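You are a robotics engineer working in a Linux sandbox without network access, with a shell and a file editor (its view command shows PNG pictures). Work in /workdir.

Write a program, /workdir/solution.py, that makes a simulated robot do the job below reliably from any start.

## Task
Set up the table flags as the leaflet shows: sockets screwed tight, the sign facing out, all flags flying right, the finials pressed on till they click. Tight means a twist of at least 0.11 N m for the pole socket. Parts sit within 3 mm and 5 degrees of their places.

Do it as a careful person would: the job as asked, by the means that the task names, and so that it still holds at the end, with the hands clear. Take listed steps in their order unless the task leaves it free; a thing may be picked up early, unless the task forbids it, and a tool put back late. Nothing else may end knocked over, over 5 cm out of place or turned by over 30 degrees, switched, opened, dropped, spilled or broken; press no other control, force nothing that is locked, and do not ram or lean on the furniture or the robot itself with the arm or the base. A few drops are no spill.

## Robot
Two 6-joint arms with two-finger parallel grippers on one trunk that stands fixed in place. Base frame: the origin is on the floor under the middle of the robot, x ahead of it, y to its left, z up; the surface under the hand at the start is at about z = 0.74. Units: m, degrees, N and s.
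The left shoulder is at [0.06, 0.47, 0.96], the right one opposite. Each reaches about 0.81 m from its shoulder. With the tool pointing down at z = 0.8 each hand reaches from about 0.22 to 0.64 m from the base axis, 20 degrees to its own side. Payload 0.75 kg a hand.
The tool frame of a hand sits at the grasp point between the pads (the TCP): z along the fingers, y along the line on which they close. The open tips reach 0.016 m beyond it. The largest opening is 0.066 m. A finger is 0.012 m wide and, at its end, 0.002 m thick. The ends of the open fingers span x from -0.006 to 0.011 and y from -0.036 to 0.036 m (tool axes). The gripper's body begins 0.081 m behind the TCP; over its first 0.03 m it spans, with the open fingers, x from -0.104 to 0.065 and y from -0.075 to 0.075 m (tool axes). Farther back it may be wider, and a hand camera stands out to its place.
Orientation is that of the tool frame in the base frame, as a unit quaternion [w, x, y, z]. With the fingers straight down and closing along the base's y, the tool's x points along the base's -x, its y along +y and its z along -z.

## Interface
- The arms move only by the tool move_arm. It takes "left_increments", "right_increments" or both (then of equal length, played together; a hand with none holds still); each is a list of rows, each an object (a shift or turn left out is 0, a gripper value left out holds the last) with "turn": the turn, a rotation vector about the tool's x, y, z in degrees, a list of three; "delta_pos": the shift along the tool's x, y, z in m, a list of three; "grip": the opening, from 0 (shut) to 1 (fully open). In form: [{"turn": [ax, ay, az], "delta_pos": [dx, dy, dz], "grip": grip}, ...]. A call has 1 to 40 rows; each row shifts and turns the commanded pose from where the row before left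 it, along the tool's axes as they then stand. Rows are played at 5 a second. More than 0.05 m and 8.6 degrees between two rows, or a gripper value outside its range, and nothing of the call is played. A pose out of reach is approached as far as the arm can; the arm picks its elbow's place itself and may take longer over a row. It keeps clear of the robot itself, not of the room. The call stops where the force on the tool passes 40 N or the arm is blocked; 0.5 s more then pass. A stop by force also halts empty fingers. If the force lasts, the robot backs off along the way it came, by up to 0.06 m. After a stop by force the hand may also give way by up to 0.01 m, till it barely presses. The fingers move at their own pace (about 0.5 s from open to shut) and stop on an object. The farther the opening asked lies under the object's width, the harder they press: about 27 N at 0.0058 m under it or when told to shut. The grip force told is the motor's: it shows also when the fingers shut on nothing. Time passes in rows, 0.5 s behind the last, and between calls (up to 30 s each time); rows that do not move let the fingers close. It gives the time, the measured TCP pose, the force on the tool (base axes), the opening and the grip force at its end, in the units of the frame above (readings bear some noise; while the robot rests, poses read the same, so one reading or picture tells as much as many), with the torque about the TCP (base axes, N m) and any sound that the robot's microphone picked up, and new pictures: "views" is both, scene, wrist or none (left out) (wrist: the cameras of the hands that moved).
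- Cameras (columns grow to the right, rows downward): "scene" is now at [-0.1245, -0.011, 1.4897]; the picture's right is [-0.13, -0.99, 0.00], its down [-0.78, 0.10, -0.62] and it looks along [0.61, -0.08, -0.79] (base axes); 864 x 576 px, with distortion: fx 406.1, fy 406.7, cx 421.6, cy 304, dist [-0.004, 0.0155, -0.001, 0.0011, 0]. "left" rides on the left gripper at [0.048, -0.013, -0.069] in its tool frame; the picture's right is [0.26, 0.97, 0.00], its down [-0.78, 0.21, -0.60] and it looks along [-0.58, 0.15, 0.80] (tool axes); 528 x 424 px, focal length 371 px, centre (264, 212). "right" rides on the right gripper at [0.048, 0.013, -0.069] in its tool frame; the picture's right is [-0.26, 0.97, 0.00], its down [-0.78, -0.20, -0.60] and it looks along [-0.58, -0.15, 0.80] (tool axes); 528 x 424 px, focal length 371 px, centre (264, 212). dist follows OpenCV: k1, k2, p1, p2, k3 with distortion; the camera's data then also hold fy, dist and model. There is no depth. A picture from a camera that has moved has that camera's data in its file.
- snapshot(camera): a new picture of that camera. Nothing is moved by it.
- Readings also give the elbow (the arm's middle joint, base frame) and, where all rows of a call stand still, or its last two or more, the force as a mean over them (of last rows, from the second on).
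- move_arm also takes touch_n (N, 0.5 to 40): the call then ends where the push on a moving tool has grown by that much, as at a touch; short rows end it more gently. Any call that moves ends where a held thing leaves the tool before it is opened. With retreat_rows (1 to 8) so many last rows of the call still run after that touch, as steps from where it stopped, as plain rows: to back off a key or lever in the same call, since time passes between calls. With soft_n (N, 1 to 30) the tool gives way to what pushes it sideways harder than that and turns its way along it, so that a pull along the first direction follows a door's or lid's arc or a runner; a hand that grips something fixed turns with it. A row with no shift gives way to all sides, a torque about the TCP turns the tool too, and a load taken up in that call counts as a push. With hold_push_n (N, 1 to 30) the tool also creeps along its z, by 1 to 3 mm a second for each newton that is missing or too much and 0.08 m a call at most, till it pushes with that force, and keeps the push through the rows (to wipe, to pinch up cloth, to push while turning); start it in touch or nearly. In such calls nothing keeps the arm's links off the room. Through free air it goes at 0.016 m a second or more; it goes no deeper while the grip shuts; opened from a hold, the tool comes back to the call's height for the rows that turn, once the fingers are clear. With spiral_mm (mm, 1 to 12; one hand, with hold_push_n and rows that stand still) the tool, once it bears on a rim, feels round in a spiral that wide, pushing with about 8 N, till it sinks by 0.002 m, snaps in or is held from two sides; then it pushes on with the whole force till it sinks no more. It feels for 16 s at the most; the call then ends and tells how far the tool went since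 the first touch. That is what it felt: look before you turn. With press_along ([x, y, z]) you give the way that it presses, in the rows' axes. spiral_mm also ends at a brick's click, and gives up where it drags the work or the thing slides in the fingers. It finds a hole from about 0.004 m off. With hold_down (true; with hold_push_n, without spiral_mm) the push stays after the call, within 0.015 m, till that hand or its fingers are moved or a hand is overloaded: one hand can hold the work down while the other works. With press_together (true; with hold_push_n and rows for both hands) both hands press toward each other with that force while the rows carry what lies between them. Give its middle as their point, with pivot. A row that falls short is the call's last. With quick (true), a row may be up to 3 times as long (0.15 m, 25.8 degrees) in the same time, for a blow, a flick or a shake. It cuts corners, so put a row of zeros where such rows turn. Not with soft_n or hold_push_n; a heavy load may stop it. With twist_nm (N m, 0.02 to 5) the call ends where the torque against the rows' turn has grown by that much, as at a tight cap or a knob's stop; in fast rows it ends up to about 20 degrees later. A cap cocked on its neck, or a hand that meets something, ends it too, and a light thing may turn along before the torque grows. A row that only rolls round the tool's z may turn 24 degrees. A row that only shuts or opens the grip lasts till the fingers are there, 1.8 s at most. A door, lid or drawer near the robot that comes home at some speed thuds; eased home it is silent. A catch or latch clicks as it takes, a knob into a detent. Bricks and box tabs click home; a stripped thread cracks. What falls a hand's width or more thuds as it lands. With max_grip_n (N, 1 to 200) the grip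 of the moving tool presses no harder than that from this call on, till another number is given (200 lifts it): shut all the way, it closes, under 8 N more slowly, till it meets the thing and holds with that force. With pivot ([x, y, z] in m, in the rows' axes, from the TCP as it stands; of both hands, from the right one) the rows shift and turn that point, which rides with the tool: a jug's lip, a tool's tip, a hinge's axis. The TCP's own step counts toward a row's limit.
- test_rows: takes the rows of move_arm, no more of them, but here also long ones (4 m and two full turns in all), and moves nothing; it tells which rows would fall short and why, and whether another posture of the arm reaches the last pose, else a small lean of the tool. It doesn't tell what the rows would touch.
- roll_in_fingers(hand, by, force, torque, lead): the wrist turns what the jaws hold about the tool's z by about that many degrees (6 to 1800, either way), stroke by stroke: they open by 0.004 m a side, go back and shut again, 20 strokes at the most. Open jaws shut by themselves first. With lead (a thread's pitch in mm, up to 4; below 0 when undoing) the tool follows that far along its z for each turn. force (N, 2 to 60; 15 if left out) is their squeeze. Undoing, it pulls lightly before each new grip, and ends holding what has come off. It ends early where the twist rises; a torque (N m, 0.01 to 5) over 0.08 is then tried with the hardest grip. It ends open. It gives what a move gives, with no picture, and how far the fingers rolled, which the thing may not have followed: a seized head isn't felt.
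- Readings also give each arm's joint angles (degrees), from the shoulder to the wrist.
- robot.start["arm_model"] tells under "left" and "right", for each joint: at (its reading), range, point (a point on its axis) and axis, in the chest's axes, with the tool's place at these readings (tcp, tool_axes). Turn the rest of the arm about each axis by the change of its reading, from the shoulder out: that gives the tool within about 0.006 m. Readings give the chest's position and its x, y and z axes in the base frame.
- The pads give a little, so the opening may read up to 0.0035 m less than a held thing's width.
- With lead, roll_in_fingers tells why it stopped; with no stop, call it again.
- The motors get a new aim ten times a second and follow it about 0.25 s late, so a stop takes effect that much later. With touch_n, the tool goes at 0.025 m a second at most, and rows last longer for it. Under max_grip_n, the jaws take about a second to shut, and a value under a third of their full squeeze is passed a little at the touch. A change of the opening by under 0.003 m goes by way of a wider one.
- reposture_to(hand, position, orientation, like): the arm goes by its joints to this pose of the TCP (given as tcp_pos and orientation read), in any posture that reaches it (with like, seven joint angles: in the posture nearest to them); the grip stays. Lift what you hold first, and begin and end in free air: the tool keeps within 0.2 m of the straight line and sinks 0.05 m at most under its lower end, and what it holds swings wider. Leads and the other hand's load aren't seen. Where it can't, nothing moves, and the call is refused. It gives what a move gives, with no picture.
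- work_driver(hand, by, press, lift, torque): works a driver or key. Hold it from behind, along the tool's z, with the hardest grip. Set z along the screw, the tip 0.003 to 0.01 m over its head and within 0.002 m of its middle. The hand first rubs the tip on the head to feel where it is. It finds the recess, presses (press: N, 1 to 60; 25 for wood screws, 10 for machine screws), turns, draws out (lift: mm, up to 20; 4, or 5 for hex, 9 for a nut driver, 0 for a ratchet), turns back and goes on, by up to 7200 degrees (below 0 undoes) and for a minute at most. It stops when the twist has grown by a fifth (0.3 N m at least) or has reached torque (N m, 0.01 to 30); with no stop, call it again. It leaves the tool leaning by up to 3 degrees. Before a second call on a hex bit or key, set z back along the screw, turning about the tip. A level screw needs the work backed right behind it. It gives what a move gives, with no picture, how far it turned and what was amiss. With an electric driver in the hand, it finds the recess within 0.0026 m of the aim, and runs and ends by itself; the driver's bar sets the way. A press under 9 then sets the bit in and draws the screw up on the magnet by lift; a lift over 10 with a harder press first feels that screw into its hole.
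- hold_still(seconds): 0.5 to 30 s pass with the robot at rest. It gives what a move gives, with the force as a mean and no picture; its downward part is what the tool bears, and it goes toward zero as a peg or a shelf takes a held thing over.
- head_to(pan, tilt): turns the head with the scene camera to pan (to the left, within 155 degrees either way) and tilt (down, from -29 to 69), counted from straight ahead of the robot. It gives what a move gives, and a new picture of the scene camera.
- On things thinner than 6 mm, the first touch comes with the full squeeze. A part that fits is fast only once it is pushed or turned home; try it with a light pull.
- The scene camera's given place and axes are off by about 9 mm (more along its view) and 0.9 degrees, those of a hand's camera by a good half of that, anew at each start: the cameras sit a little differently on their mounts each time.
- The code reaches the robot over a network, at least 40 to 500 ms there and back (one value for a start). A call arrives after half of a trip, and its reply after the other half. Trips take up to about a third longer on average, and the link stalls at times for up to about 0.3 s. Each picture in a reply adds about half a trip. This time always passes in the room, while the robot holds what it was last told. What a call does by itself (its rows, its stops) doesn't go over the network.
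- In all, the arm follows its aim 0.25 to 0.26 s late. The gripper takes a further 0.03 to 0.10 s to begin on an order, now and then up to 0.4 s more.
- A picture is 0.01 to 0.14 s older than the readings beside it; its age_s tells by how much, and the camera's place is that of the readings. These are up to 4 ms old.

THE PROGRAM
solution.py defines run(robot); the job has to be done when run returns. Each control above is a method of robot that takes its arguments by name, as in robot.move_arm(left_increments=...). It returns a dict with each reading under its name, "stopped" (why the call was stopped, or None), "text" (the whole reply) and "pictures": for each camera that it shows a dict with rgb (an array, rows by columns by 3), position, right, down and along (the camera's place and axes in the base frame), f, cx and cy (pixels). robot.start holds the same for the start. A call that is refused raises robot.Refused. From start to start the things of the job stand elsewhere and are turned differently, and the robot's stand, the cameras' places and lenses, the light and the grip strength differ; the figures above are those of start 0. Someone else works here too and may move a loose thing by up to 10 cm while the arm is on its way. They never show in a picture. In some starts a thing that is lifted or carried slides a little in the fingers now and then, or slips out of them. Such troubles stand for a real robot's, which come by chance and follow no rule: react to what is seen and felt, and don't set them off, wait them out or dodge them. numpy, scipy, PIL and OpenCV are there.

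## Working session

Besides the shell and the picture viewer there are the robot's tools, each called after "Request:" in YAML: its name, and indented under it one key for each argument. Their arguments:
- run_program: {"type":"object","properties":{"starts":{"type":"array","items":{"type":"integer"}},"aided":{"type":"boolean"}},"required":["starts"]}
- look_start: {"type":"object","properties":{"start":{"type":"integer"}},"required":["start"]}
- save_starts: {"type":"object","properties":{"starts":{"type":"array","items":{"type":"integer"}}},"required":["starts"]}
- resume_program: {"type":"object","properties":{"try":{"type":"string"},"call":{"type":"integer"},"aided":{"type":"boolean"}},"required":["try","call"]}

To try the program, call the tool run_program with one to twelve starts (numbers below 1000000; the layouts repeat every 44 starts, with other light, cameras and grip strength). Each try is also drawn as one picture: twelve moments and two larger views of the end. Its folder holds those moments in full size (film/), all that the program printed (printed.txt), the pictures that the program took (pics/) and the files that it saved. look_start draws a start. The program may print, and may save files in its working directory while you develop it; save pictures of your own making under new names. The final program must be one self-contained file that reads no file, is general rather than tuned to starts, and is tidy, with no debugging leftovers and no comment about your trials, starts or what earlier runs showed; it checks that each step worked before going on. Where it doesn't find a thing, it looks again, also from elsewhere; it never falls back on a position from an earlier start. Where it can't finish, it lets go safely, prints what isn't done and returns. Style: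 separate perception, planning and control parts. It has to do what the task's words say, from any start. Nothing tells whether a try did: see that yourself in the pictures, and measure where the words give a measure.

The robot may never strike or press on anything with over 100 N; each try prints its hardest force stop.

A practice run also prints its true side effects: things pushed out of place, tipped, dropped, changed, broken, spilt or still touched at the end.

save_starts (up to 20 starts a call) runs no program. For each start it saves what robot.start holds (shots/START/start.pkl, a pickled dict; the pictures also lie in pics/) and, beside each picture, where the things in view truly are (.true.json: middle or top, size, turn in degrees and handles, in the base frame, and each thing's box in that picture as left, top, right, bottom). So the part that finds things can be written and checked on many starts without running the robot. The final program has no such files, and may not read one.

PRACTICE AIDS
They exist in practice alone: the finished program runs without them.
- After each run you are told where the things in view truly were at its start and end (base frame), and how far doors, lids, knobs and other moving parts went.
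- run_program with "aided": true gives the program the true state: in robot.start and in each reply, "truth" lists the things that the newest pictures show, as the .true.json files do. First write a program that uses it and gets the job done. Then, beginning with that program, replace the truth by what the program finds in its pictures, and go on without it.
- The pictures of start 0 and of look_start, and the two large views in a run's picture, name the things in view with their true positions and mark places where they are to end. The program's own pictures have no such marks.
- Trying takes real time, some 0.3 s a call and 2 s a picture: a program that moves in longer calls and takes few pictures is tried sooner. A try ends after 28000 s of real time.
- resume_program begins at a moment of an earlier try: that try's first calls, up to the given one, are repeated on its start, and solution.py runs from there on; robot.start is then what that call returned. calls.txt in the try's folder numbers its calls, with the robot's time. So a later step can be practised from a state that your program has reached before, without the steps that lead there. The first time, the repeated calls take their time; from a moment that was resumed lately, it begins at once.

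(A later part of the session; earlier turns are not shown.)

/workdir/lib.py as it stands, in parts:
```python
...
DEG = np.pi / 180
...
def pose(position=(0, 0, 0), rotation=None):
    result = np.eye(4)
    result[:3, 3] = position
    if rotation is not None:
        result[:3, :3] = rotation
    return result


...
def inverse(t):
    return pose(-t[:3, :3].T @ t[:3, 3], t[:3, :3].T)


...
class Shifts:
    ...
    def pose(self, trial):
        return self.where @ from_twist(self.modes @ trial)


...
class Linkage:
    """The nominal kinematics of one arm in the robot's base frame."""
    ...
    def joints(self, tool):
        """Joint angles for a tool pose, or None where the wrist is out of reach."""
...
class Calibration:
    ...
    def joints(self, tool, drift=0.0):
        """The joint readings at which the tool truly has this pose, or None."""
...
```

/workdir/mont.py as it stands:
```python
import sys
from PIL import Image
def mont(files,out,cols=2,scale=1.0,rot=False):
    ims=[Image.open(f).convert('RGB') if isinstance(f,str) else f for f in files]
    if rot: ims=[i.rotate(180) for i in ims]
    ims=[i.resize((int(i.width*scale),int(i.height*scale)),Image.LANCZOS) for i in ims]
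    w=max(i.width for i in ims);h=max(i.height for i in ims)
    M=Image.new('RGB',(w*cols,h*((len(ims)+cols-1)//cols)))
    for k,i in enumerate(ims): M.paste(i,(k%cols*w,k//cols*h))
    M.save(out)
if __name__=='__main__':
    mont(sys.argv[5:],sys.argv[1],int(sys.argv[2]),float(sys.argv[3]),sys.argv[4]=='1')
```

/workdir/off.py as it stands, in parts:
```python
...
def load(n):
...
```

```bash
cd /workdir; cat dev/p0_geometry.py; cat dev/p2_perception.py; cat runs/046_start852593/pics/996_right.json
```

```text
"""Sets up the table flags: sockets, sign, poles, flags and finials, in the leaflet's order.

Parts of the file: geometry, the kit's shapes, perception, planning, control, the job.
Poses are 4 x 4 matrices in the work frame: its origin is on the floor under the middle of the
board, x runs away from the robot, y to the left and z up. The frame is tied to the plinth, so if
that is shoved, the board gets a pose of its own in it. Lengths are in metres.
"""
import re
from contextlib import suppress
from copy import copy
from dataclasses import dataclass, replace
from functools import cached_property, partial
from itertools import groupby, product, takewhile

import cv2
import numpy as np
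from scipy.linalg import block_diag
from scipy.spatial import ConvexHull
from scipy.spatial.distance import cdist
from scipy.spatial.transform import Rotation

# ======================================================================================
# Geometry
# ======================================================================================

MM = 0.001
DEG = np.pi / 180
UP = np.array([0.0, 0.0, 1.0])


def unit(v):
    return np.asarray(v, float) / (np.linalg.norm(v) + 1e-12)


def pose(position=(0, 0, 0), rotation=None):
    result = np.eye(4)
    result[:3, 3] = position
    if rotation is not None:
        result[:3, :3] = rotation
    return result


def turn(vector):
    return cv2.Rodrigues(np.array(vector, float))[0]


def turn_y(angle):
    c, s = np.cos(angle), np.sin(angle)
    return np.array([[c, 0, s], [0, 1, 0], [-s, 0, c]])


def turn_z(angle):
    c, s = np.cos(angle), np.sin(angle)
    return np.array([[c, -s, 0], [s, c, 0], [0, 0, 1]])


def turn_between(a, b):
    """The shortest rotation that takes direction a to direction b."""
    axis = np.cross(a, b)
    return turn(unit(axis) * np.arctan2(np.linalg.norm(axis), np.dot(a, b)))


def angle_between(a, b):
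    return np.arccos(np.clip(unit(a) @ unit(b), -1, 1))


def yaw_of(t):
    return np.arctan2(-t[0, 1], t[1, 1])


def inverse(t):
    return pose(-t[:3, :3].T @ t[:3, 3], t[:3, :3].T)


def carry(t, points):
    return np.asarray(points) @ t[:3, :3].T + t[:3, 3]


def shifted(t, offset):
    return pose(t[:3, 3] + offset, t[:3, :3])


def from_twist(twist):
    return pose(twist[:3], turn(twist[3:]))


def to_twist(t):
    return np.r_[t[:3, 3], Rotation.from_matrix(t[:3, :3]).as_rotvec()]


def adjoint(t):
    """Maps a small twist given in the frame t to the frame that t is given in."""
    result = np.zeros((6, 6))
    result[:3, :3] = result[3:, 3:] = t[:3, :3]
    result[:3, 3:] = np.cross(t[:3, 3], t[:3, :3], axis=0)
    return result


def spread(shift, angle):
    """Covariance of a twist from its standard deviations in mm and degrees."""
    return np.diag(np.r_[np.ones(3) * shift * MM, np.ones(3) * angle * DEG] ** 2)


def seen_from(t, covariance):
    """The covariance of a twist in the frame t, for the frame that t is given in."""
    return adjoint(t) @ covariance @ adjoint(t).T


# ======================================================================================
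# Perception
# ======================================================================================

# ---- fitting shapes to the edges in a picture ----

EDGE_BIAS = 0.3


def yellowness(colour):
    return (colour[..., 0] + colour[..., 1] - 2 * colour[..., 2]) / (colour.sum(-1) + 30)


def lightness(colour):
    return np.log(colour.sum(-1) + 30)


def saturation(colour):
    return np.ptp(colour, axis=-1) / (colour.max(-1) + 20)


# A tone is stronger in a piece than round it; a shade only tells what the piece itself looks like.
TONES = {
    'brass': lambda colour: 2 * yellowness(colour),
    'red': lambda colour: 2 * (colour[..., 0] - colour[..., 1]) / (colour.sum(-1) + 30),
    'wood': lambda colour: 4 * yellowness(colour),
    'board': lambda colour: -6 * yellowness(colour),
    'bright': lightness,
    'dark': lambda colour: -lightness(colour),
}
SHADES = {
    'any': lambda colour: 1.0,
    'pale': lambda colour: (0.42 - saturation(colour)) / 0.15,
    'dyed': lambda colour: (saturation(colour) - 0.10) / 0.12,
}


def contrast(tone, inside, outside):
    """From 0 to 1: how much two colours look like a piece of this tone and its surround."""
    if tone in TONES:
        return np.clip((TONES[tone](inside) - TONES[tone](outside)) / 0.35, 0, 1)
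    return np.clip(np.linalg.norm(inside - outside, axis=-1) / 35, 0, 1) * np.clip(SHADES[tone](inside), 0, 1)


class View:
    """One picture. Its covers are the solids, in the camera's frame, that may hide things."""

    def __init__(self, picture):
        self.rgb = np.asarray(picture['rgb'])
        self.focal = np.array([picture['f'], picture.get('fy', picture['f'])])
        self.centre = np.array([picture['cx'], picture['cy']]) - 0.5
        if np.any(picture.get('dist', 0)):
            lens = np.array([[self.focal[0], 0, self.centre[0]], [0, self.focal[1], self.centre[1]], [0, 0, 1]])
            self.rgb = cv2.undistort(self.rgb, lens, np.asarray(picture['dist'], float))
        self.smooth = cv2.GaussianBlur(self.rgb.astype(np.float32), (0, 0), 0.7)
        self.size = np.array(self.rgb.shape[1::-1])
        u, _, v = np.linalg.svd(np.c_[picture['right'], picture['down'], picture['along']])
        self.told = pose(picture['position'], u @ v)
        self.pose = self.told
        self.covers = []

    def behind(self, solids):
        """The same picture with these solids among its covers."""
        view = copy(self)
        view.covers = self.covers + [solid.at(inverse(self.pose)) for solid in solids]
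        return view

    def pixels(self, points):
        return points[..., :2] / points[..., 2:] * self.focal + self.centre

    def colours(self, pixels):
        pixels = pixels.astype(np.float32)
        return cv2.remap(self.smooth, pixels[..., 0], pixels[..., 1], cv2.INTER_LINEAR,
                         borderMode=cv2.BORDER_REPLICATE)

    def on_level(self, pixels, z):
        """Where the rays through the pixels meet the level plane at height z."""
        flat = (np.asarray(pixels) - self.centre) / self.focal
        rays = np.concatenate([flat, np.ones(flat.shape[:-1] + (1,))], -1) @ self.pose[:3, :3].T
        return self.pose[:3, 3] + rays * ((z - self.pose[2, 3]) / np.minimum(rays[..., 2:], -1e-6))

    def hull(self, points, near=0.012):
        """The corners of a convex piece's silhouette, in the camera's frame."""
        front = points[:, 2] > near
        if not front.any():
            return points[:0]
        if not front.all():
            a, b = points[front][:, None], points[~front][None]
            cut = a + (b - a) * (a[..., 2:] - near) / (a[..., 2:] - b[..., 2:])
            points = np.concatenate([points[front], cut.reshape(-1, 3)])
        return points[cv2.convexHull(self.pixels(points).astype(np.float32), returnPoints=False)[:, 0]]

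    @staticmethod
    def hidden(points, covers, margin):
        result = np.zeros(len(points), bool)
        for cover in covers:
            slope = points @ cover.planes[:, :3].T
            crossing = (margin - cover.planes[:, 3]) / np.where(slope == 0, 1e-12, slope)
            enter = np.where(slope < 0, crossing, 0).max(1, initial=0)
            result |= enter < np.where(slope >= 0, crossing, 1).min(1, initial=1)
        return result

    def outline(self, solids, to_camera, step=3.0):
        """Visible points along the silhouettes: (tone, points, outward normals) for each. Like tones merge."""
        hulls = [self.hull(carry(to_camera, solid.points)) for solid in solids]
        rims = []
        for corners in hulls:
            pixels = self.pixels(corners)
            sides = np.roll(pixels, -1, 0) - pixels
            lengths = np.linalg.norm(sides, axis=1) + 1e-9
            rims.append((pixels, np.c_[sides[:, 1], -sides[:, 0]] / lengths[:, None], lengths))
        result = []
        for k, (corners, (_, normals, lengths)) in enumerate(zip(hulls, rims)):
            if len(corners) < 3:
                continue
            ends = np.r_[0, np.cumsum(lengths)]
            along = np.arange(step / 2, ends[-1], step)
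            side = np.searchsorted(ends, along) - 1
            a, b = corners[side], np.roll(corners, -1, 0)[side]
            share = ((along - ends[side]) / lengths[side])[:, None]
            points = a + (b - a) * share * a[:, 2:] / (share * a[:, 2:] + (1 - share) * b[:, 2:])
            pixels = self.pixels(points)
            keep = ((pixels > 4) & (pixels < self.size - 5)).all(1) & (points[:, 2] > 0.02)
            points, pixels, normals = points[keep], pixels[keep], normals[side[keep]]
            unlike = [solid.at(to_camera) for solid in solids if solid.tone != solids[k].tone]
            keep = ~(self.hidden(points, self.covers, 0.0008) | self.hidden(points, unlike, -0.0003))
            for j, (others, outward, _) in enumerate(rims):
                if j != k and len(others) >= 3 and solids[j].tone == solids[k].tone:
                    keep &= ((pixels + normals) @ outward.T - (others * outward).sum(1)).max(1) > 0
            if keep.any():
                result.append((solids[k].tone, points[keep], normals[keep]))
        return result

    def find_edges(self, tone, pixels, normals, reach):
        """For each outline point, the offset along its normal to the likeliest edge, and its weight."""
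        steps = np.arange(-reach - 2, reach + 2.01, 0.5)
        line = pixels[:, None] + steps[:, None] * normals[:, None]
        aside = np.c_[-normals[:, 1], normals[:, 0]][:, None]
        colour = sum(self.colours(line + k * aside) for k in (-1, 0, 1)) / 3
        slope = np.linalg.norm(colour[:, 5:-3] - colour[:, 3:-5], axis=-1)
        peak = np.zeros(slope.shape, bool)
        peak[:, 1:-1] = (slope[:, 1:-1] >= slope[:, :-2]) & (slope[:, 1:-1] > slope[:, 2:])
        weight = peak * contrast(tone, colour[:, :-8], colour[:, 8:]) * slope / (slope + 6)
        steps = steps[4:-4]
        best = np.clip((weight * np.exp(-0.8 * (steps / reach) ** 2)).argmax(1), 1, len(steps) - 2)
        row = np.arange(len(pixels))
        before, at, after = (slope[row, best + k] for k in (-1, 0, 1))
        fine = np.clip(0.5 * (before - after) / (before - 2 * at + after - 1e-9), -1, 1)
        return steps[best] + 0.5 * fine, weight[row, best]

    def motion(self, points):
        """Pixel shift of each point for a twist in the camera's frame: n x 2 x 6."""
        rows = np.zeros((len(points), 2, 3))
        rows[:, 0, 0], rows[:, 1, 1] = self.focal
        rows[:, :, 2] = -self.focal * points[:, :2] / points[:, 2:]
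        rows /= points[:, 2, None, None]
        return np.concatenate([rows, np.cross(points[:, None], rows)], -1)


@dataclass
class Fit:
    """A fitted pose, its covariance in its own frame, and the share of the outline that edges bear out."""
    pose: np.ndarray
    covariance: np.ndarray
    support: float = 0.0
    points: int = 0
    score: float = -np.inf

    @property
    def good(self):
        return self.support > 0.35 and self.points >= 12


@dataclass
class Sight:
    """Groups of solids seen in a view; to_camera takes the frame of the sought pose to the camera's."""
    view: View
    groups: list
    to_camera: np.ndarray

    def outlines(self, where, step=3.0):
        return [piece for solids in self.groups for piece in self.view.outline(solids, self.to_camera @ where, step)]


def sight_of(view, kind, guess, to_camera):
    """What is best to be seen of a part: the sign's white rim is often lost against the leaflet."""
    if kind != 'sign':
        return Sight(view, [SHAPES[kind]], to_camera)
    from_front = inverse(to_camera @ guess)[0, 3] < -0.05
    return Sight(view.behind(SLOT_RIM), [SIGN_FACE if from_front else SHAPES[kind]], to_camera)


def emphasis(count):
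    """Long outlines must not outvote short ones, since their errors are not independent."""
    return min(1.0, np.sqrt(50 / count))


class Shifts:
    """Rates small changes of a pose quickly, by shifting its outline over the picture.

    A change is counted in standard deviations along modes, from the one that shows least to the one that shows most.
    """

    def __init__(self, sight, where, covariance, step):
        self.view, self.where, self.pieces = sight.view, where, sight.outlines(where, step)
        self.step, self.modes, self.across = step, np.linalg.cholesky(covariance), np.zeros((1, 6))
        if self.pieces:
            points, normals = (np.concatenate([piece[k] for piece in self.pieces]) for k in (1, 2))
            shift = self.view.motion(points) @ adjoint(sight.to_camera @ where) @ self.modes
            across = np.einsum('ni,nij->nj', normals, shift)
            axes = np.linalg.eigh(across.T @ across)[1]
            self.shift, self.across, self.modes = shift @ axes, across @ axes, self.modes @ axes

    def rate(self, trials, width):
        score, first = np.zeros(len(trials)), 0
        for tone, part, outward in self.pieces:
            pick = np.unique(np.linspace(0, len(part) - 1, int(240 / self.step)).astype(int))
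            moved = self.view.pixels(part[pick]) + np.einsum('nij,kj->kni', self.shift[first + pick], trials)
            inside, outside = (self.view.colours(moved + side * width * outward[pick]) for side in (-1, 1))
            count = len(part) * self.step / 3
            score += contrast(tone, inside, outside).mean(1) * count * emphasis(count)
            first += len(part)
        return score

    def pose(self, trial):
        return self.where @ from_twist(self.modes @ trial)


def likely_poses(sight, guess, covariance, count):
    """Coarse search: shifts the outline over the picture as far as the covariance allows."""
    shifts = Shifts(sight, guess, covariance, step=6.0)
    size = np.sqrt(np.mean(shifts.across ** 2, axis=0))
    axes = [np.linspace(-3, 3, 2 * min(int(s * 1.2), most) + 1) if s > 0.85 and most else [0.0]
            for s, most in zip(size, (0, 0, 1, 3, 14, 16))]
    trials = np.array(list(product(*axes)))
    trials = trials[np.linalg.norm(trials, axis=1) < 3.6]
    score, found = shifts.rate(trials, 2.5) - 0.6 * (trials ** 2).sum(1), []
    while len(found) < count and np.isfinite(score).any():
        best = trials[score.argmax()]
        found.append(shifts.pose(best))
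        score[(((trials - best) * size) ** 2).sum(1) < 25] = -np.inf
    return found


def other_poses(sight, where, covariance):
    """Where else the outline fits well, along each mode; a few short edges are easily matched wrongly."""
    shifts, found = Shifts(sight, where, covariance, step=3.0), []
    for mode, size in zip(np.eye(6), np.percentile(np.abs(shifts.across), 97, axis=0)):
        pixels = np.arange(-25, 25.1, 0.7)
        pixels = pixels[(np.abs(pixels) < 4.5 * size) & (np.abs(pixels) > 1.8)]
        if len(pixels):
            trials = np.r_[0, pixels / size][:, None] * mode
            score = shifts.rate(trials, 1.5)
            peaks = [k for k in range(2, len(score) - 1) if score[k - 1] < score[k] >= score[k + 1]]
            found += [(score[k] / (score[0] + 1), shifts.pose(trials[k])) for k in peaks]
    return [where for share, where in sorted(found, key=lambda entry: -entry[0])[:4] if share > 0.75]


def refine(sights, start, guess, covariance, reaches=(7, 5, 3.5, 2.5, 2.5)):
    """Pulls the outlines onto the pictures' edges. A seventh unknown is how far blur swells an outline."""
    prior, where = block_diag(np.linalg.inv(covariance), 1 / EDGE_BIAS ** 2), start
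    for reach in reaches:
        rows, offsets, weights, shares = [], [], [], []
        for sight in sights:
            to_camera = adjoint(sight.to_camera @ where)
            for tone, points, normals in sight.outlines(where):
                offset, weight = sight.view.find_edges(tone, sight.view.pixels(points), normals, reach)
                motion = np.einsum('ni,nij->nj', normals, sight.view.motion(points)) @ to_camera
                rows.append(np.c_[motion, np.ones(len(points))])
                offsets.append(offset)
                weights.append(weight)
                shares.append(np.full(len(points), emphasis(len(points))))
        if not rows:
            return Fit(guess, covariance)
        rows, offsets, weights, shares = map(np.concatenate, (rows, offsets, weights, shares))
        away, step = np.r_[to_twist(inverse(guess) @ where), 0], np.zeros(7)
        for _ in range(4):
            left = offsets - rows @ step
            trust = weights * shares / (1 + (left / (0.3 * reach)) ** 2) ** 2 / (0.35 * reach) ** 2
            information = rows.T @ (rows * trust[:, None]) + prior
            step = np.linalg.solve(information, rows.T @ (trust * offsets) - prior @ away)
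        where = where @ from_twist(step[:6])
    agree = np.minimum(weights / 0.35, 1) * np.exp(-0.5 * (offsets - rows @ step) ** 2)
    score = agree @ shares - 0.5 * (away + step) @ prior @ (away + step)
    return Fit(where, np.linalg.inv(information)[:6, :6], agree @ shares / shares.sum(), len(agree), score)


def fit_pose(sights, guess, covariance, tries=3, slides=()):
    """The pose near the guess at which the solids best explain the pictures. It is also tried shifted by the slides."""
    def best(fits):
        return max(fits, key=lambda fit: fit.score)

    fit = best(refine(sights, start, guess, covariance) for start in likely_poses(sights[0], guess, covariance, tries))
    fit = best([fit] + [refine(sights, fit.pose @ pose(slide), guess, covariance) for slide in slides])
    for _ in range(2):
        others = other_poses(sights[0], fit.pose, covariance)
        last, fit = fit, best([fit] + [refine(sights, start, guess, covariance, (3.5, 2.5, 2.5)) for start in others])
        if fit.score < last.score + 2:
            break
    return fit
{"position": [0.2514, -0.1229, 0.9958], "right": [-0.8566, 0.513, -0.0556], "down": [0.395, 0.7212, 0.569], "along": [0.3321, 0.4654, -0.8204], "f": 371.0, "cx": 264.0, "cy": 212.0, "age_s": 0.097}
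```

```bash
cd /workdir; cat off.py | head -60; cat > t852.py <<'E'
import json, numpy as np
from lib import *
np.set_printoptions(precision=3, suppress=True)
d='runs/046_start852593/pics/'
R=np.array([[-0.26,0.97,0],[-0.78,-0.20,-0.60],[-0.58,-0.15,0.80]]).T
u,_,v=np.linalg.svd(R); mount=pose([0.048,0.013,-0.069],u@v)
L=Linkage('right')
for n in (985,987,991,996,1006,1016,1029,1043):
    j=json.load(open(d+f'{n}_right.json'))
    u,_,v=np.linalg.svd(np.c_[j['right'],j['down'],j['along']])
    t=pose(j['position'],u@v)@inverse(mount)
    print(n,t[:3,3],'z',t[:3,2],'y',t[:3,1],'q',(L.joints(t)/DEG).round(0))
E
python3 t852.py
```

```text
from lib import *
import pickle, json
np.set_printoptions(precision=3, suppress=True, linewidth=200)
NAMES = {'pole socket': 'socket', 'ball finial': 'finial', 'flag pole': 'pole', 'welcome sign': 'sign', 'teal flag': 'flag', 'orange flag': 'flag', 'purple flag': 'flag'}
class FR: pass
def load(n):
    r = FR(); r.start = pickle.load(open(f'/workdir/shots/{n}/start.pkl','rb'))
    T = json.load(open(f'/workdir/shots/{n}/pics/000_scene.true.json'))['things']
    B = np.array([t for t in T if t['name'] == 'flag board'][0]['centre']) * [1, 1, 0]
    parts = []
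    for t in T:
        k = NAMES.get(t['name'])
        if k:
            p = np.array(t['centre']) - B; p[2] = t['foot_top_z'][0]
            if k == 'flag': p[1] = -0.265
            parts.append(Part(k, pose(p), t['name'].split()[0]))
    L, R = (Hand(r, s, pose(-B), parts) for s in ('left', 'right'))
    L.other, R.other = R, L
    return r, B, parts, L, R, T
def heading(h, p):
    d = p - carry(h.calibration.base, h.linkage.shoulder); return np.arctan2(d[1], d[0])
import lib as _lib
def ck(path):
    class U(pickle.Unpickler):
        def persistent_load(self, n): return None if n in ('ROBOT','REPLY') else getattr(_lib, n)
    calls, B, k, job = U(open('/workdir/runs/' + path, 'rb')).load()
    return job, B
def plays(run):
    f=open(f'/workdir/runs/{run}/plays.pkl','rb'); out=[]
    while True:
        try: out.append(pickle.load(f))
        except EOFError: return out
985 [ 0.435 -0.494  0.858] z [-0.036 -0.053 -0.998] y [-0.995 -0.088  0.04 ] q [ -2.  16. 110.  -4.  56. -95.]
987 [ 0.437 -0.493  0.834] z [-0.032 -0.046 -0.998] y [-0.995 -0.092  0.036] q [ -2.  19. 111.  -3.  52. -95.]
991 [ 0.437 -0.493  0.849] z [-0.029 -0.046 -0.999] y [-0.995 -0.093  0.033] q [ -2.  17. 110.  -3.  54. -96.]
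996 [ 0.279 -0.085  0.925] z [ 0.029 -0.058 -0.998] y [-0.959  0.279 -0.044] q [ 62.  22.  86.  -3.  74. -11.]
1006 [ 0.222 -0.149  0.924] z [ 0.035 -0.06  -0.998] y [-0.96   0.276 -0.05 ] q [ 65.   7. 108.  -4.  67.  -7.]
1016 [ 0.282 -0.149  0.925] z [ 0.028 -0.059 -0.998] y [-0.961  0.275 -0.043] q [ 57.  12. 101.  -3.  69. -16.]
1029 [ 0.28  -0.149  0.924] z [ 0.023 -0.067 -0.997] y [-0.96   0.275 -0.041] q [ 57.  12. 101.  -3.  69. -15.]
1043 [ 0.416 -0.321  0.825] z [-0.038 -0.067 -0.997] y [-0.993 -0.113  0.046] q [ 24.  22. 108.  -3.  54. -70.]
```

```bash
cd /workdir/runs/046_start852593/pics; python3 /workdir/mont.py /workdir/v/f2.png 3 1.0 1 987_right.png 991_right.png 996_right.png 1043_right.png 999_left.png 1034_left.png; python3 /workdir/mont.py /workdir/v/f3.png 2 1.0 0 982_scene.png ../film/11_1626s.png
```

```text
(no output)
```

View /workdir/v/f2.png

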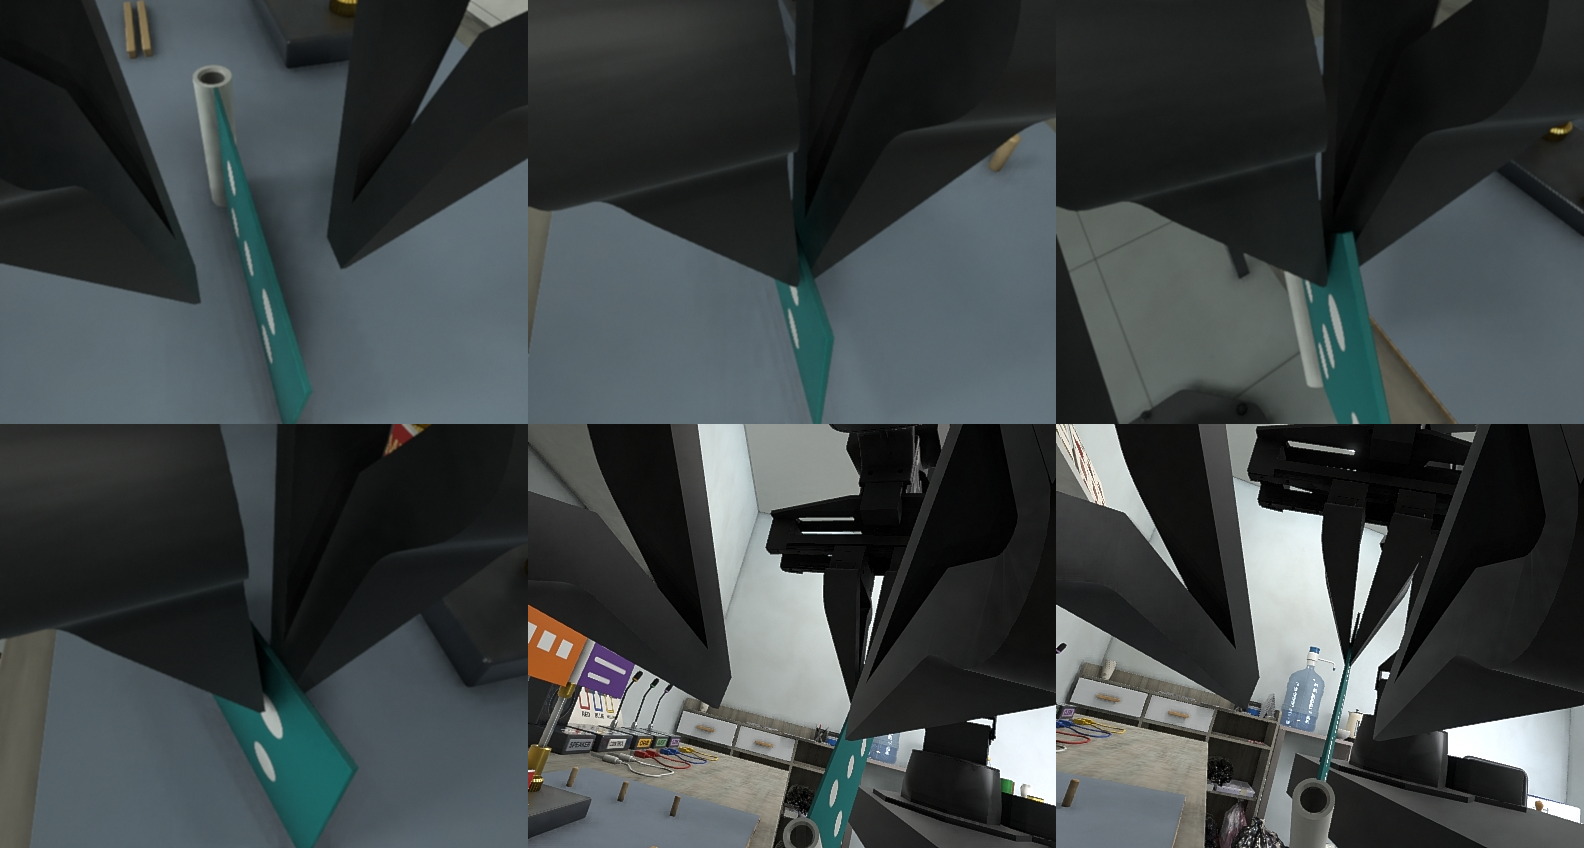

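View /workdir/v/f3.png

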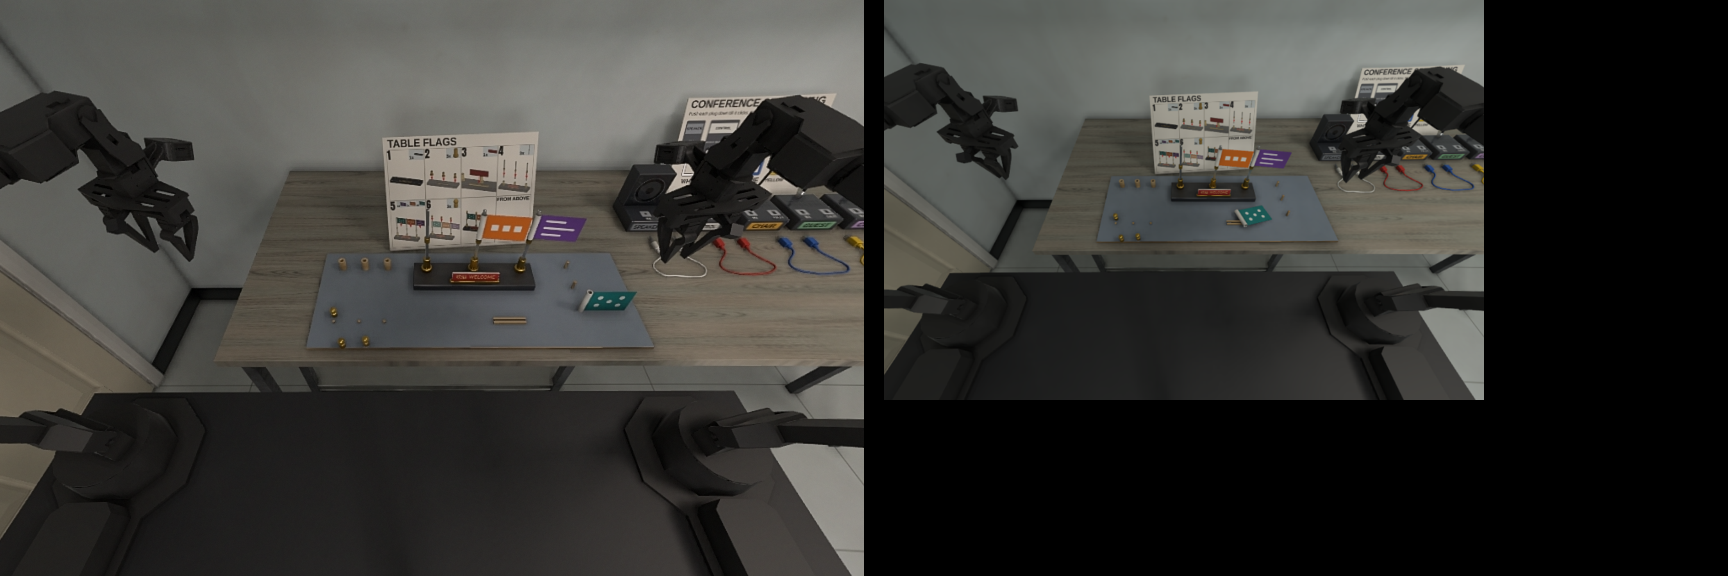

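```bash
cd /workdir; cat dev/p2z_survey.py; ls runs/046_start852593/pics | grep png | sort -n | head -14 | tr '\n' ' '; cat ov.py | head -40
```

```text
# ---- finding a hand camera's place, the board and the loose parts ----

def fit_mount(shots, guess):
    """A camera's pose on its hand, from (view, opening) pairs that show the fingers. Its depth is known least."""
    def tried(mount):
        sights = [Sight(view, [[finger] for finger in fingers(opening)], inverse(mount)) for view, opening in shots]
        fit = fit_pose(sights, np.eye(4), seen_from(mount, spread(np.array([3.5, 3.5, 6]), 0.35)), tries=6)
        return replace(fit, pose=inverse(fit.pose) @ mount)

    return max((tried(guess @ pose([0, 0, depth * MM])) for depth in (0, -9, 9, -18, 18)), key=lambda fit: fit.score)


def find_board(view):
    """The board's pose in the base frame, from a picture of the scene camera, or None. Sets the view's pose."""
    pieces = [(BOARD, 1.0), (PLINTH, 1.0), (SLOT_RIM, 0.5)]
    best = -np.inf, None
    for x, y, yaw in product((0.35, 0.45, 0.55), (-0.2, -0.1, 0, 0.1), (-8, -4, 0, 4, 8)):
        where = pose([x, y, 0], turn_z(yaw * DEG))
        shifts = np.array(list(product(np.arange(-5, 5.1, 1), np.arange(-5, 5.1, 1), [0]))) * 0.01
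        score = np.zeros(len(shifts))
        for solids, weight in pieces:
            for tone, points, normals in view.outline(solids, inverse(view.told) @ where, step=12.0):
                pixels = view.pixels(points + (shifts @ view.told[:3, :3])[:, None])
                edge = contrast(tone, view.colours(pixels - 4 * normals), view.colours(pixels + 4 * normals))
                score += weight * edge.mean(1)
        best = max(best, (score.max(), shifted(where, shifts[score.argmax()])), key=lambda entry: entry[0])
    guess = best[1]
    doubt = (spread(np.array([8, 8, 1]), np.array([0.1, 0.1, 2.5]))
             + seen_from(inverse(guess) @ view.told, spread(9, 0.7)))
    groups = [BOARD, PLINTH, SLOT_RIM] + [[solid] for solid in WOODWORK[:3]]
    fit = fit_pose([Sight(view, groups, inverse(view.told))], guess, doubt, tries=4)
    if fit.support < 0.4:
        return None
    view.pose = inverse(fit.pose) @ view.told
    level = turn_between(fit.pose[:3, 2], UP)
    origin = view.told[:3, 3] + level @ (fit.pose[:3, 3] - view.told[:3, 3])
    return pose(origin * [1, 1, 0], level @ fit.pose[:3, :3])


def find_shove(view):
    """How the plinth has slid and turned from where it should stand in a view, or None if it hardly has."""
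    doubt = seen_from(pose([0.06, 0, BOARD_Z]), spread(np.array([15, 15, 0.01]), np.array([0.001, 0.001, 5])))
    fit = fit_pose([Sight(view, [PLINTH, SLOT_RIM], inverse(view.pose))], np.eye(4), doubt, tries=6)
    log('  shove %.2f' % fit.support, mm(carry(fit.pose, np.array(STUDS)) - STUDS).tolist())  #dev
    if fit.support > 0.55 and max(np.linalg.norm(carry(fit.pose, stud) - stud) for stud in STUDS) > 0.006:
        return fit.pose
    return None


BOARD_COLOUR = np.array([73, 77, 79])
# For each colour: its hue and how far that may stray, in degrees, and its usual saturation.
PAINTS = {'brass': (44, 16, 0.5), 'teal': (177, 25, 0.55), 'orange': (25, 10, 0.7), 'purple': (275, 35, 0.35),
          'red': (6, 14, 0.5)}
PAINTED = {'socket': SHAPES['socket'], 'finial': SHAPES['finial'], 'pole': SHAPES['pole'][:1],
           'flag': SHAPES['flag'][1:], 'sign': SHAPES['sign']}
SEARCHED = [block((-300, 165), (-540, 560), (740, 790)), block((-300, 100), (-420, 0), (740, 825))]


def surface_z(spot):
    """The height of what a loose part rests on at this spot."""
    solid = FURNITURE[:3]
    return solid[((solid[:, 0, :2] < spot[:2]) & (spot[:2] < solid[:, 1, :2])).all(1), 1, 2].max(initial=TABLE_Z)


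def resting_poses(kind):
    """The ways in which a part can stand or lie, with the middle of its paint over the origin."""
    turns = [turn_z(yaw * DEG) for yaw in {'flag': range(0, 360, 10), 'sign': range(-90, 90, 10)}.get(kind, [0])]
    if kind in ROUND:
        turns += [turn_z(yaw * DEG) @ turn_y(np.pi / 2) for yaw in range(0, 360, 10 if kind == 'pole' else 30)]
    points = np.concatenate([solid.points for solid in SHAPES[kind]])
    paint = np.concatenate([solid.points for solid in PAINTED[kind]])
    middle = (paint.min(0) + paint.max(0)) / 2
    return [(pose(np.r_[-(r @ middle)[:2], -(points @ r[2]).min()], r), middle) for r in turns]


class Survey:
    """Finds the loose parts by their colours in a picture of the scene camera."""

    def __init__(self, view, board):
        self.view, self.to_camera = view, inverse(view.pose)
        grey = np.median(view.smooth[self.mask([BOARD[0].at(board)]) > 0], axis=0)
        balanced = view.smooth * (BOARD_COLOUR / grey / 255).astype(np.float32)
        self.hue, self.saturation, _ = cv2.split(cv2.cvtColor(balanced, cv2.COLOR_RGB2HSV))
        self.open = self.mask([solid.at(board) for solid in SEARCHED])
        self.explain(SLOT_RIM + [solid.at(board) for solid in WOODWORK])

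    def mask(self, solids):
        """How much of each pixel the solids cover."""
        result = np.zeros(self.view.size[::-1], np.uint8)
        for solid in solids:
            corners = self.view.pixels(self.view.hull(carry(self.to_camera, solid.points)))
            cv2.fillConvexPoly(result, np.round(corners * 16).astype(np.int32), 1, shift=4)
        return result.astype(np.float32)

    def explain(self, solids):
        """Takes what is known out of the search."""
        self.open *= 1 - cv2.dilate(self.mask(solids), np.ones((3, 3)))

    def paint(self, colour):
        hue, stray, usual = PAINTS[colour]
        return (np.abs((self.hue - hue + 180) % 360 - 180) < stray) * np.clip(4 * self.saturation / usual - 2.6, 0, 1)

    def shows(self, part):
        """The share of a part's paint that is seen where the part should be."""
        mask = self.mask([solid.at(part.pose) for solid in PAINTED[part.kind]])
        return (mask * self.paint(part.colour)).sum() / max(mask.sum(), 1)

    def match(self, kind, paint, pixel, rest, middle):
        """Slides one resting pose's silhouette round a pixel: (how well it covers the paint, pose)."""
        height, spot = carry(rest, middle)[2], np.array([0, 0, BOARD_Z])
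        for _ in range(2):
            spot = self.view.on_level(pixel, surface_z(spot) + height)
        where = shifted(rest, spot - height * UP)
        mask = self.mask([solid.at(where) for solid in PAINTED[kind]])
        x, y, w, h = cv2.boundingRect(mask.astype(np.uint8))
        reach = 10
        if min(x, y) < reach + 2 or (self.view.size - [x + w, y + h]).min() < reach + 2:
            return 0.0, where
        shape = mask[y - 2:y + h + 2, x - 2:x + w + 2]
        window = np.s_[y - 2 - reach:y + h + 2 + reach, x - 2 - reach:x + w + 2 + reach]
        inside, around, known = (cv2.matchTemplate(image[window], template, cv2.TM_CCORR) for image, template in (
            (paint, shape), (paint, cv2.dilate(shape, np.ones((5, 5))) - shape), (1 - self.open, shape)))
        score = inside / (shape.sum() - 0.5 * known + around) * (0.88 + 0.12 * rest[2, 2])
        _, best, _, place = cv2.minMaxLoc(score)
        return best, shifted(where, self.view.on_level(pixel + np.array(place) - reach, spot[2]) - spot)

    def search(self, kind, colour):
        """The likeliest pose for a part that is not yet accounted for, or None. A pole has little paint to go by."""
        paint = (self.paint(colour) * self.open).astype(np.float32)
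        _, _, stats, pixels = cv2.connectedComponentsWithStats((paint > 0.5).astype(np.uint8))
        found = [self.match(kind, paint, pixel, *rest) for pixel in pixels[1:][stats[1:, cv2.CC_STAT_AREA] >= 8]
                 for rest in resting_poses(kind)]
        found = sorted(found, key=lambda entry: -entry[0])
        if not found or found[0][0] < 0.25:
            return None
        if kind in SET_DOWN:
            return found[0][1]
        sight = Sight(self.view, [SHAPES[kind]], self.to_camera)
        count, share = (300, 0.3) if kind == 'pole' else (40, 0.7)
        fits = [refine([sight], where, where, resting_doubt(where, 4, 4), (3.5, 2.5, 2.5))
                for score, where in found[:count] if score > share * found[0][0]]
        best = max(fits, key=lambda fit: fit.score)
        return best.pose if kind != 'pole' or best.support > 0.5 else None


def identify(view, kind, spot):
    """How a round part stands or lies near a spot, from a close picture."""
    sight, fits = Sight(view, [SHAPES[kind]], inverse(view.pose)), []
    for rest, _ in resting_poses(kind):
        where = shifted(rest, np.r_[spot[:2], surface_z(spot)])
        doubt = resting_doubt(where, 8, 1, 2, 1) if rest[2, 2] > 0.5 else resting_doubt(where, 8, 12, 4, 12)
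        middle = pose(HEIGHT[kind] / 2 * UP)
        fits.append(fit_pose([sight], where, seen_from(middle, doubt), tries=2))
    return max(fits, key=lambda fit: fit.score * fit.support)


def resting_doubt(where, shift, yaw, lift=0.5, tilt=0.3):
    """The covariance, in its own frame, of a part that may have slid and turned on its surface."""
    level = spread(np.array([shift, shift, lift]), np.array([tilt, tilt, yaw]))
    return seen_from(pose(rotation=where[:3, :3].T), level)
000_left.png 000_right.png 000_scene.png 001_scene.png 011_scene.png 013_left.png 015_left.png 019_left.png 023_left.png 027_left.png 032_right.png 034_right.png 038_right.png 042_right.png from ev import *
from mont import mont
def overlay(s,poses,z=3,size=(200,170),centre=None):
    v=s.view; im=cv2.resize(v.rgb,None,fx=z,fy=z,interpolation=cv2.INTER_CUBIC)
    for p,col in poses:
        for _,pts,_ in s.outlines(p,3):
            for u in v.pixels(pts): cv2.circle(im,(int((u[0]+.5)*z),int((u[1]+.5)*z)),1,col,-1)
    c=v.pixels(carry(s.to_camera@poses[0][0],centre)); x=int(np.clip(c[0]-size[0]/2,0,528-size[0])); y=int(np.clip(c[1]-size[1]/2,0,424-size[1]))
    return Image.fromarray(im[y*z:(y+size[1])*z,x*z:(x+size[0])*z]).rotate(180)
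if __name__=='__main__':
    ims=[]
    for a in sys.argv[1:]:
        run,calls=a.split(':'); calls=list(map(int,calls.split(',')))
        for r in records(run):
            k=kind_of(r)
            if r['call'] in calls and k in('mast','flag','pole'):
                s=sight_of(run,r); s.groups=[SHAPES[k]]; f=fit_pose([s],r['guess'],r['cov'])
                ims.append(overlay(s,[(f.pose,(0,255,0)),(r['pose'],(255,0,255))],centre=[0,0,{'mast':.06,'flag':.035,'pole':.04}[k]]))
    mont(ims,'v/a.png',3)
```

```bash
cd /workdir; cat dev/xbase.py dev/xall.py dev/devtools.py build.sh
```

```text
SAVE = False
RECORD = False
_fit_pose = fit_pose
def fit_pose(sights, guess, covariance, tries=3, slides=()):
    f = _fit_pose(sights, guess, covariance, tries, slides)
    if RECORD and sights[0].view.size[0] < 600 and len(sights) == 1 and tries > 2:
        v = sights[0].view; flat = lambda s: (s.points, s.tone)
        _FITS.append(dict(call=_SPY[0].calls, focal=v.focal, centre=v.centre, covers=[flat(c) for c in v.covers], groups=[[flat(s) for s in g] for g in sights[0].groups], to_camera=sights[0].to_camera, guess=guess, cov=covariance, pose=f.pose, support=f.support, n=_N[0], truth=getattr(_SPY[0], 'truth', None), B=_SPY[0].B))
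        pickle.dump(_FITS.pop(), _FITF); _FITF.flush()
    return f
_FITS = []; _FITF = open('fits.pkl', 'wb'); _SPY = [None]
_look = Hand.look
def look(h, afresh=False):
    t0 = h.tool; v = _look(h, afresh); e = to_twist(inverse(t0) @ h.tool)
    s = f'{h.side[0]} look {_N[0] + 1} c{h.robot.calls} sup {v.fit.support:.2f}/{v.fit.points} inn {mm(e[:3])} {dg(np.linalg.norm(e[3:]))}'
    items = [(h.landmarks(afresh), inverse(v.pose), (255, 0, 0))]
    cov = v.covers
    if h.load:
        f = v.load_fit; c = centre(h.load)
        s += f' held {f.support:.2f}/{f.points} pad {mm(carry(inverse(h.in_hand), PAD))} c {mm(c)} tilt {dg(angle_between(h.load.axis, UP))} T {truth_near(h.robot, h.load.kind, c)}'
        v.covers = cov[:8]
        items.append(([SHAPES[h.load.kind]], inverse(h.mount) @ h.in_hand, (0, 255, 0)))
    log(s); show(v, items, h.load.kind if h.load else ''); v.covers = cov; v.items = items
    return v
Hand.look = look
_find = Hand.find
def overlay(h, v, kind, f):
    if SAVE: pickle.dump(dict(rgb=v.rgb, focal=v.focal, centre=v.centre, pose=v.pose, covers=[c.points for c in v.covers], kind=kind, fit=f.pose), open(f'dbg/{_N[0]:03d}_{kind}.pkl', 'wb'))
    _N[0] -= 1; cov = v.covers; v.covers = cov[:8]
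    v.items.append(([SHAPES[kind]], inverse(v.pose) @ f.pose, (0, 255, 255)))
    show(v, v.items, h.load.kind if h and h.load else ''); v.covers = cov
def find(h, v, kind, guess, doubt):
    f = _find(h, v, kind, guess, doubt); p = Part(kind, f.pose); c = centre(p)
    log(f'    find {kind} {f.support:.2f}/{f.points} moved {mm(f.pose[:3, 3] - guess[:3, 3])} c {mm(c)} tilt {dg(angle_between(p.axis, UP))} T {truth_near(h.robot, kind.replace("mast", "flag"), c)}')
    overlay(h, v, kind, f)
    return f
Hand.find = find
_mount = Hand.find_mount
def find_mount(h):
    f = _mount(h); log(h.side, 'mount %.2f' % f.support, mm(f.pose[:3, 3])); return f
Hand.find_mount = find_mount
def centre(p): return carry(p.pose, [0, -0.0525 if p.kind in ('flag', 'mast') else 0, HEIGHT[p.kind.replace('mast', 'flag')] / 2])
def plinth(robot):
    t = [t for t in getattr(robot, 'truth', []) if t['name'] == 'flag plinth']
    return t and (mm(t[0]['centre'] - robot.B)[:2], t[0]['yaw'])
def peek(h, stud):
    if not PEEK: return ''
    h.robot.snapshot(camera=h.side); return truth_near(h.robot, 'socket', stud), plinth(h.robot)
PEEK = False
def log_stock(job, view):
    out = []
    for p in job.parts:
        if p.fitted: continue
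        c = centre(p); t = [t for t in getattr(job.robot, 'truth', []) if NAMES.get(t['name']) == p.kind]
        e = min([np.linalg.norm((t['centre'] - job.robot.B - c)[:2]) for t in t], default=-.001)
        out.append('%s%s%.0f' % (p.kind[:2], '' if p.upright else 'L', e * 1000))
    log('stock', ' '.join(out), 'plinth', plinth(job.robot))
    show(view, [([p.solids() for p in job.parts], inverse(view.pose), (0, 255, 255))], 'scene')
def log_identify(job, view, part, f):
    p = Part(part.kind, f.pose); c = centre(p)
    log(f'    identify {p.kind} {f.support:.2f}/{f.points} c {mm(c)} tilt {dg(angle_between(p.axis, UP))} T {truth_near(job.robot, p.kind, c)}')
    overlay(None, view, p.kind, f)
def spy(robot):
    robot = _SPY[0] = Spy(robot); T = robot.start.get('truth'); robot.B = np.zeros(3)
    if T: robot.B = np.array([t for t in T if t['name'] == 'flag board'][0]['centre']) * [1, 1, 0]
    return robot
class _P(pickle.Pickler):
    def persistent_id(self, o):
        if isinstance(o, Spy): return 'ROBOT'
        if isinstance(o, dict) and 'text' in o and 'stopped' in o: return 'REPLY'
        return o.__name__ if isinstance(o, type) and o.__name__ in globals() and o.__module__ == Hand.__module__ else None
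def save_job(job, k):
    with open(f'ck_{k}_{job.robot.calls}.pkl', 'wb') as f: _P(f).dump((job.robot.calls, job.robot.B, k, job))
def load_job(path, robot):
    robot = _SPY[0] = Spy(robot)
    class U(pickle.Unpickler):
        def persistent_load(self, n): return robot if n == 'ROBOT' else robot.start if n == 'REPLY' else globals()[n]
    robot.calls, robot.B, k, job = U(open('/workdir/runs/' + path, 'rb')).load()
    return job, k
def do_steps(job, which):
    steps = list(job.steps())
    for k in which:
        if k: save_job(job, k)
        if not job.attempt(*steps[k]): print('FAILED', steps[k][0]); break
    job.finish(); log('END', job.robot.calls, job.robot.last['time_s'])
_PLAYF = open('plays.pkl', 'wb')
_play = Servo.play
def play(h, aims=(), opening=None, **o):
    q0, c0 = h.q, h.command
    try: return _play(h, aims, opening, **o)
    finally:
        pickle.dump(dict(call=h.robot.calls, side=h.side, q0=q0, c0=c0, aims=np.array(aims), q=h.q, force=h.force, torque=np.array(h.reply[h.side + '_ft_torque']), trim=h.trim, stopped=h.reply['stopped'], tag=TAG[0], want=getattr(h, 'want', None), load=bool(getattr(h, 'load', None))), _PLAYF); _PLAYF.flush(); h.want = None
Servo.play = play
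_follow = Servo.follow
def follow(h, path, bend=0.0, free=True, exact=False, **o):
    h.want = (path[-1], bend, free, exact); return _follow(h, path, bend, free, exact, **o)
Servo.follow = follow
TAG = ['']
RECORD = True
PEEK = True
def run(robot):
    job = Job(spy(robot))
    do_steps(job, range(len(list(job.steps()))))


# ---------------- development only ----------------
import os, pickle, time
np.set_printoptions(precision=4, suppress=True, linewidth=200)
_LOGF = None
def log(*a):
    global _LOGF
    if _LOGF is None: _LOGF = open('dev.txt', 'w')
    print(*a, file=_LOGF, flush=True)
def mm(v): return (np.asarray(v) * 1000).round(1)
def dg(v): return (np.asarray(v) / DEG).round(1)
_N = [0]
_TIMES = open('times.txt', 'w')
def show(view, items=(), name=''):
    im = cv2.resize(view.rgb, None, fx=2, fy=2, interpolation=cv2.INTER_CUBIC)
    for groups, M, col in items:
        for g in groups:
            for _, pts, _ in view.outline(g, M, 4):
                for u in view.pixels(pts): cv2.circle(im, (int(u[0] * 2 + 1), int(u[1] * 2 + 1)), 1, col, -1)
    _N[0] += 1
    os.makedirs('dbg', exist_ok=True)
    if view.size[0] < 600: im = im[::-1, ::-1].copy()
    cv2.putText(im, f'{_N[0]} {name}', (10, 30), 0, 1, (255, 255, 0), 2)
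    cv2.imwrite(f'dbg/{_N[0]:03d}_{name}.jpg', im[..., ::-1], [cv2.IMWRITE_JPEG_QUALITY, 88])
def extra(r):
    return ' | '.join(l for l in r['text'].split('\n') if l and not l.startswith(('time_s', 'left_', 'right_', 'chest', 'head pan', 'left joints allow', 'right joints allow', 'pictures')))
class Spy:
    def __init__(self, robot): self._r = robot; self.calls = 0; self.last = robot.start; self.B = None
    def __getattr__(self, n):
        f = getattr(self._r, n)
        if not callable(f) or isinstance(f, type): return f
        def g(**k):
            t0 = time.time(); r = f(**k); self.calls += 1; print(self.calls, n, '%.2f' % (time.time() - t0), '%.1f' % (r.get('time_s', 0) - self.last.get('time_s', 0)), len(r.get('pictures') or {}), '%.1f' % time.process_time(), file=_TIMES, flush=True); self.last = r if 'time_s' in r else self.last
            if 'truth' in r and r.get('pictures'): self.truth = r['truth']
            e = extra(r)
            if e: log(f'   [call {self.calls} t={r.get("time_s")}] {e[:300]}')
            return r
        return g
NAMES = {'pole socket': 'socket', 'ball finial': 'finial', 'flag pole': 'pole', 'welcome sign': 'sign', 'teal flag': 'flag', 'orange flag': 'flag', 'purple flag': 'flag'}
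def truth_near(spy, kind, p):
    c = [t for t in getattr(spy, 'truth', []) if NAMES.get(t['name']) == kind]
    if not c: return None
    t = min(c, key=lambda t: np.linalg.norm(np.array(t['centre']) - spy.B - p))
    return "%s %d %d" % (mm(np.array(t["centre"]) - spy.B).astype(int), t["yaw"], t["tilt"])
def checkpoint(name, robot, *things):
    hands = [t for t in things if isinstance(t, Hand)]
    keep = [(h.robot, h.reply) for h in hands]
    for h in hands: h.robot = h.reply = None
    import copyreg, io
    class P(pickle.Pickler):
        def persistent_id(self, o): return o.__name__ if isinstance(o, type) and o.__name__ in globals() and o.__module__ == Hand.__module__ else None
    with open(f'ck_{name}.pkl', 'wb') as f: P(f).dump((robot.calls, robot.B, things))
    for h, k in zip(hands, keep): h.robot, h.reply = k
    log('CHECKPOINT', name, 'call', robot.calls)
def restore(path, robot):
    class U(pickle.Unpickler):
        def persistent_load(self, n): return globals()[n]
    calls, B, things = U(open('/workdir/runs/' + path, 'rb')).load()
    robot = Spy(robot); robot.calls = calls; robot.B = B
    for h in things:
        if isinstance(h, Hand): h.robot = robot; h.read(robot.start)
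    return (robot,) + tuple(things)
#!/bin/bash
# build.sh [devtail...]: joins the parts into solution.py; lines ending in #dev are dropped from the clean build
cd /workdir; cat $(LC_ALL=C ls dev/p[0-8]*.py) > full.py; grep -v '#dev$' full.py > lib.py
if [ -n "$1" ]; then cat full.py dev/devtools.py "$@" > solution.py; else cp lib.py solution.py; fi
python3 -c "import ast;ast.parse(open('solution.py').read());ast.parse(open('lib.py').read())"
```

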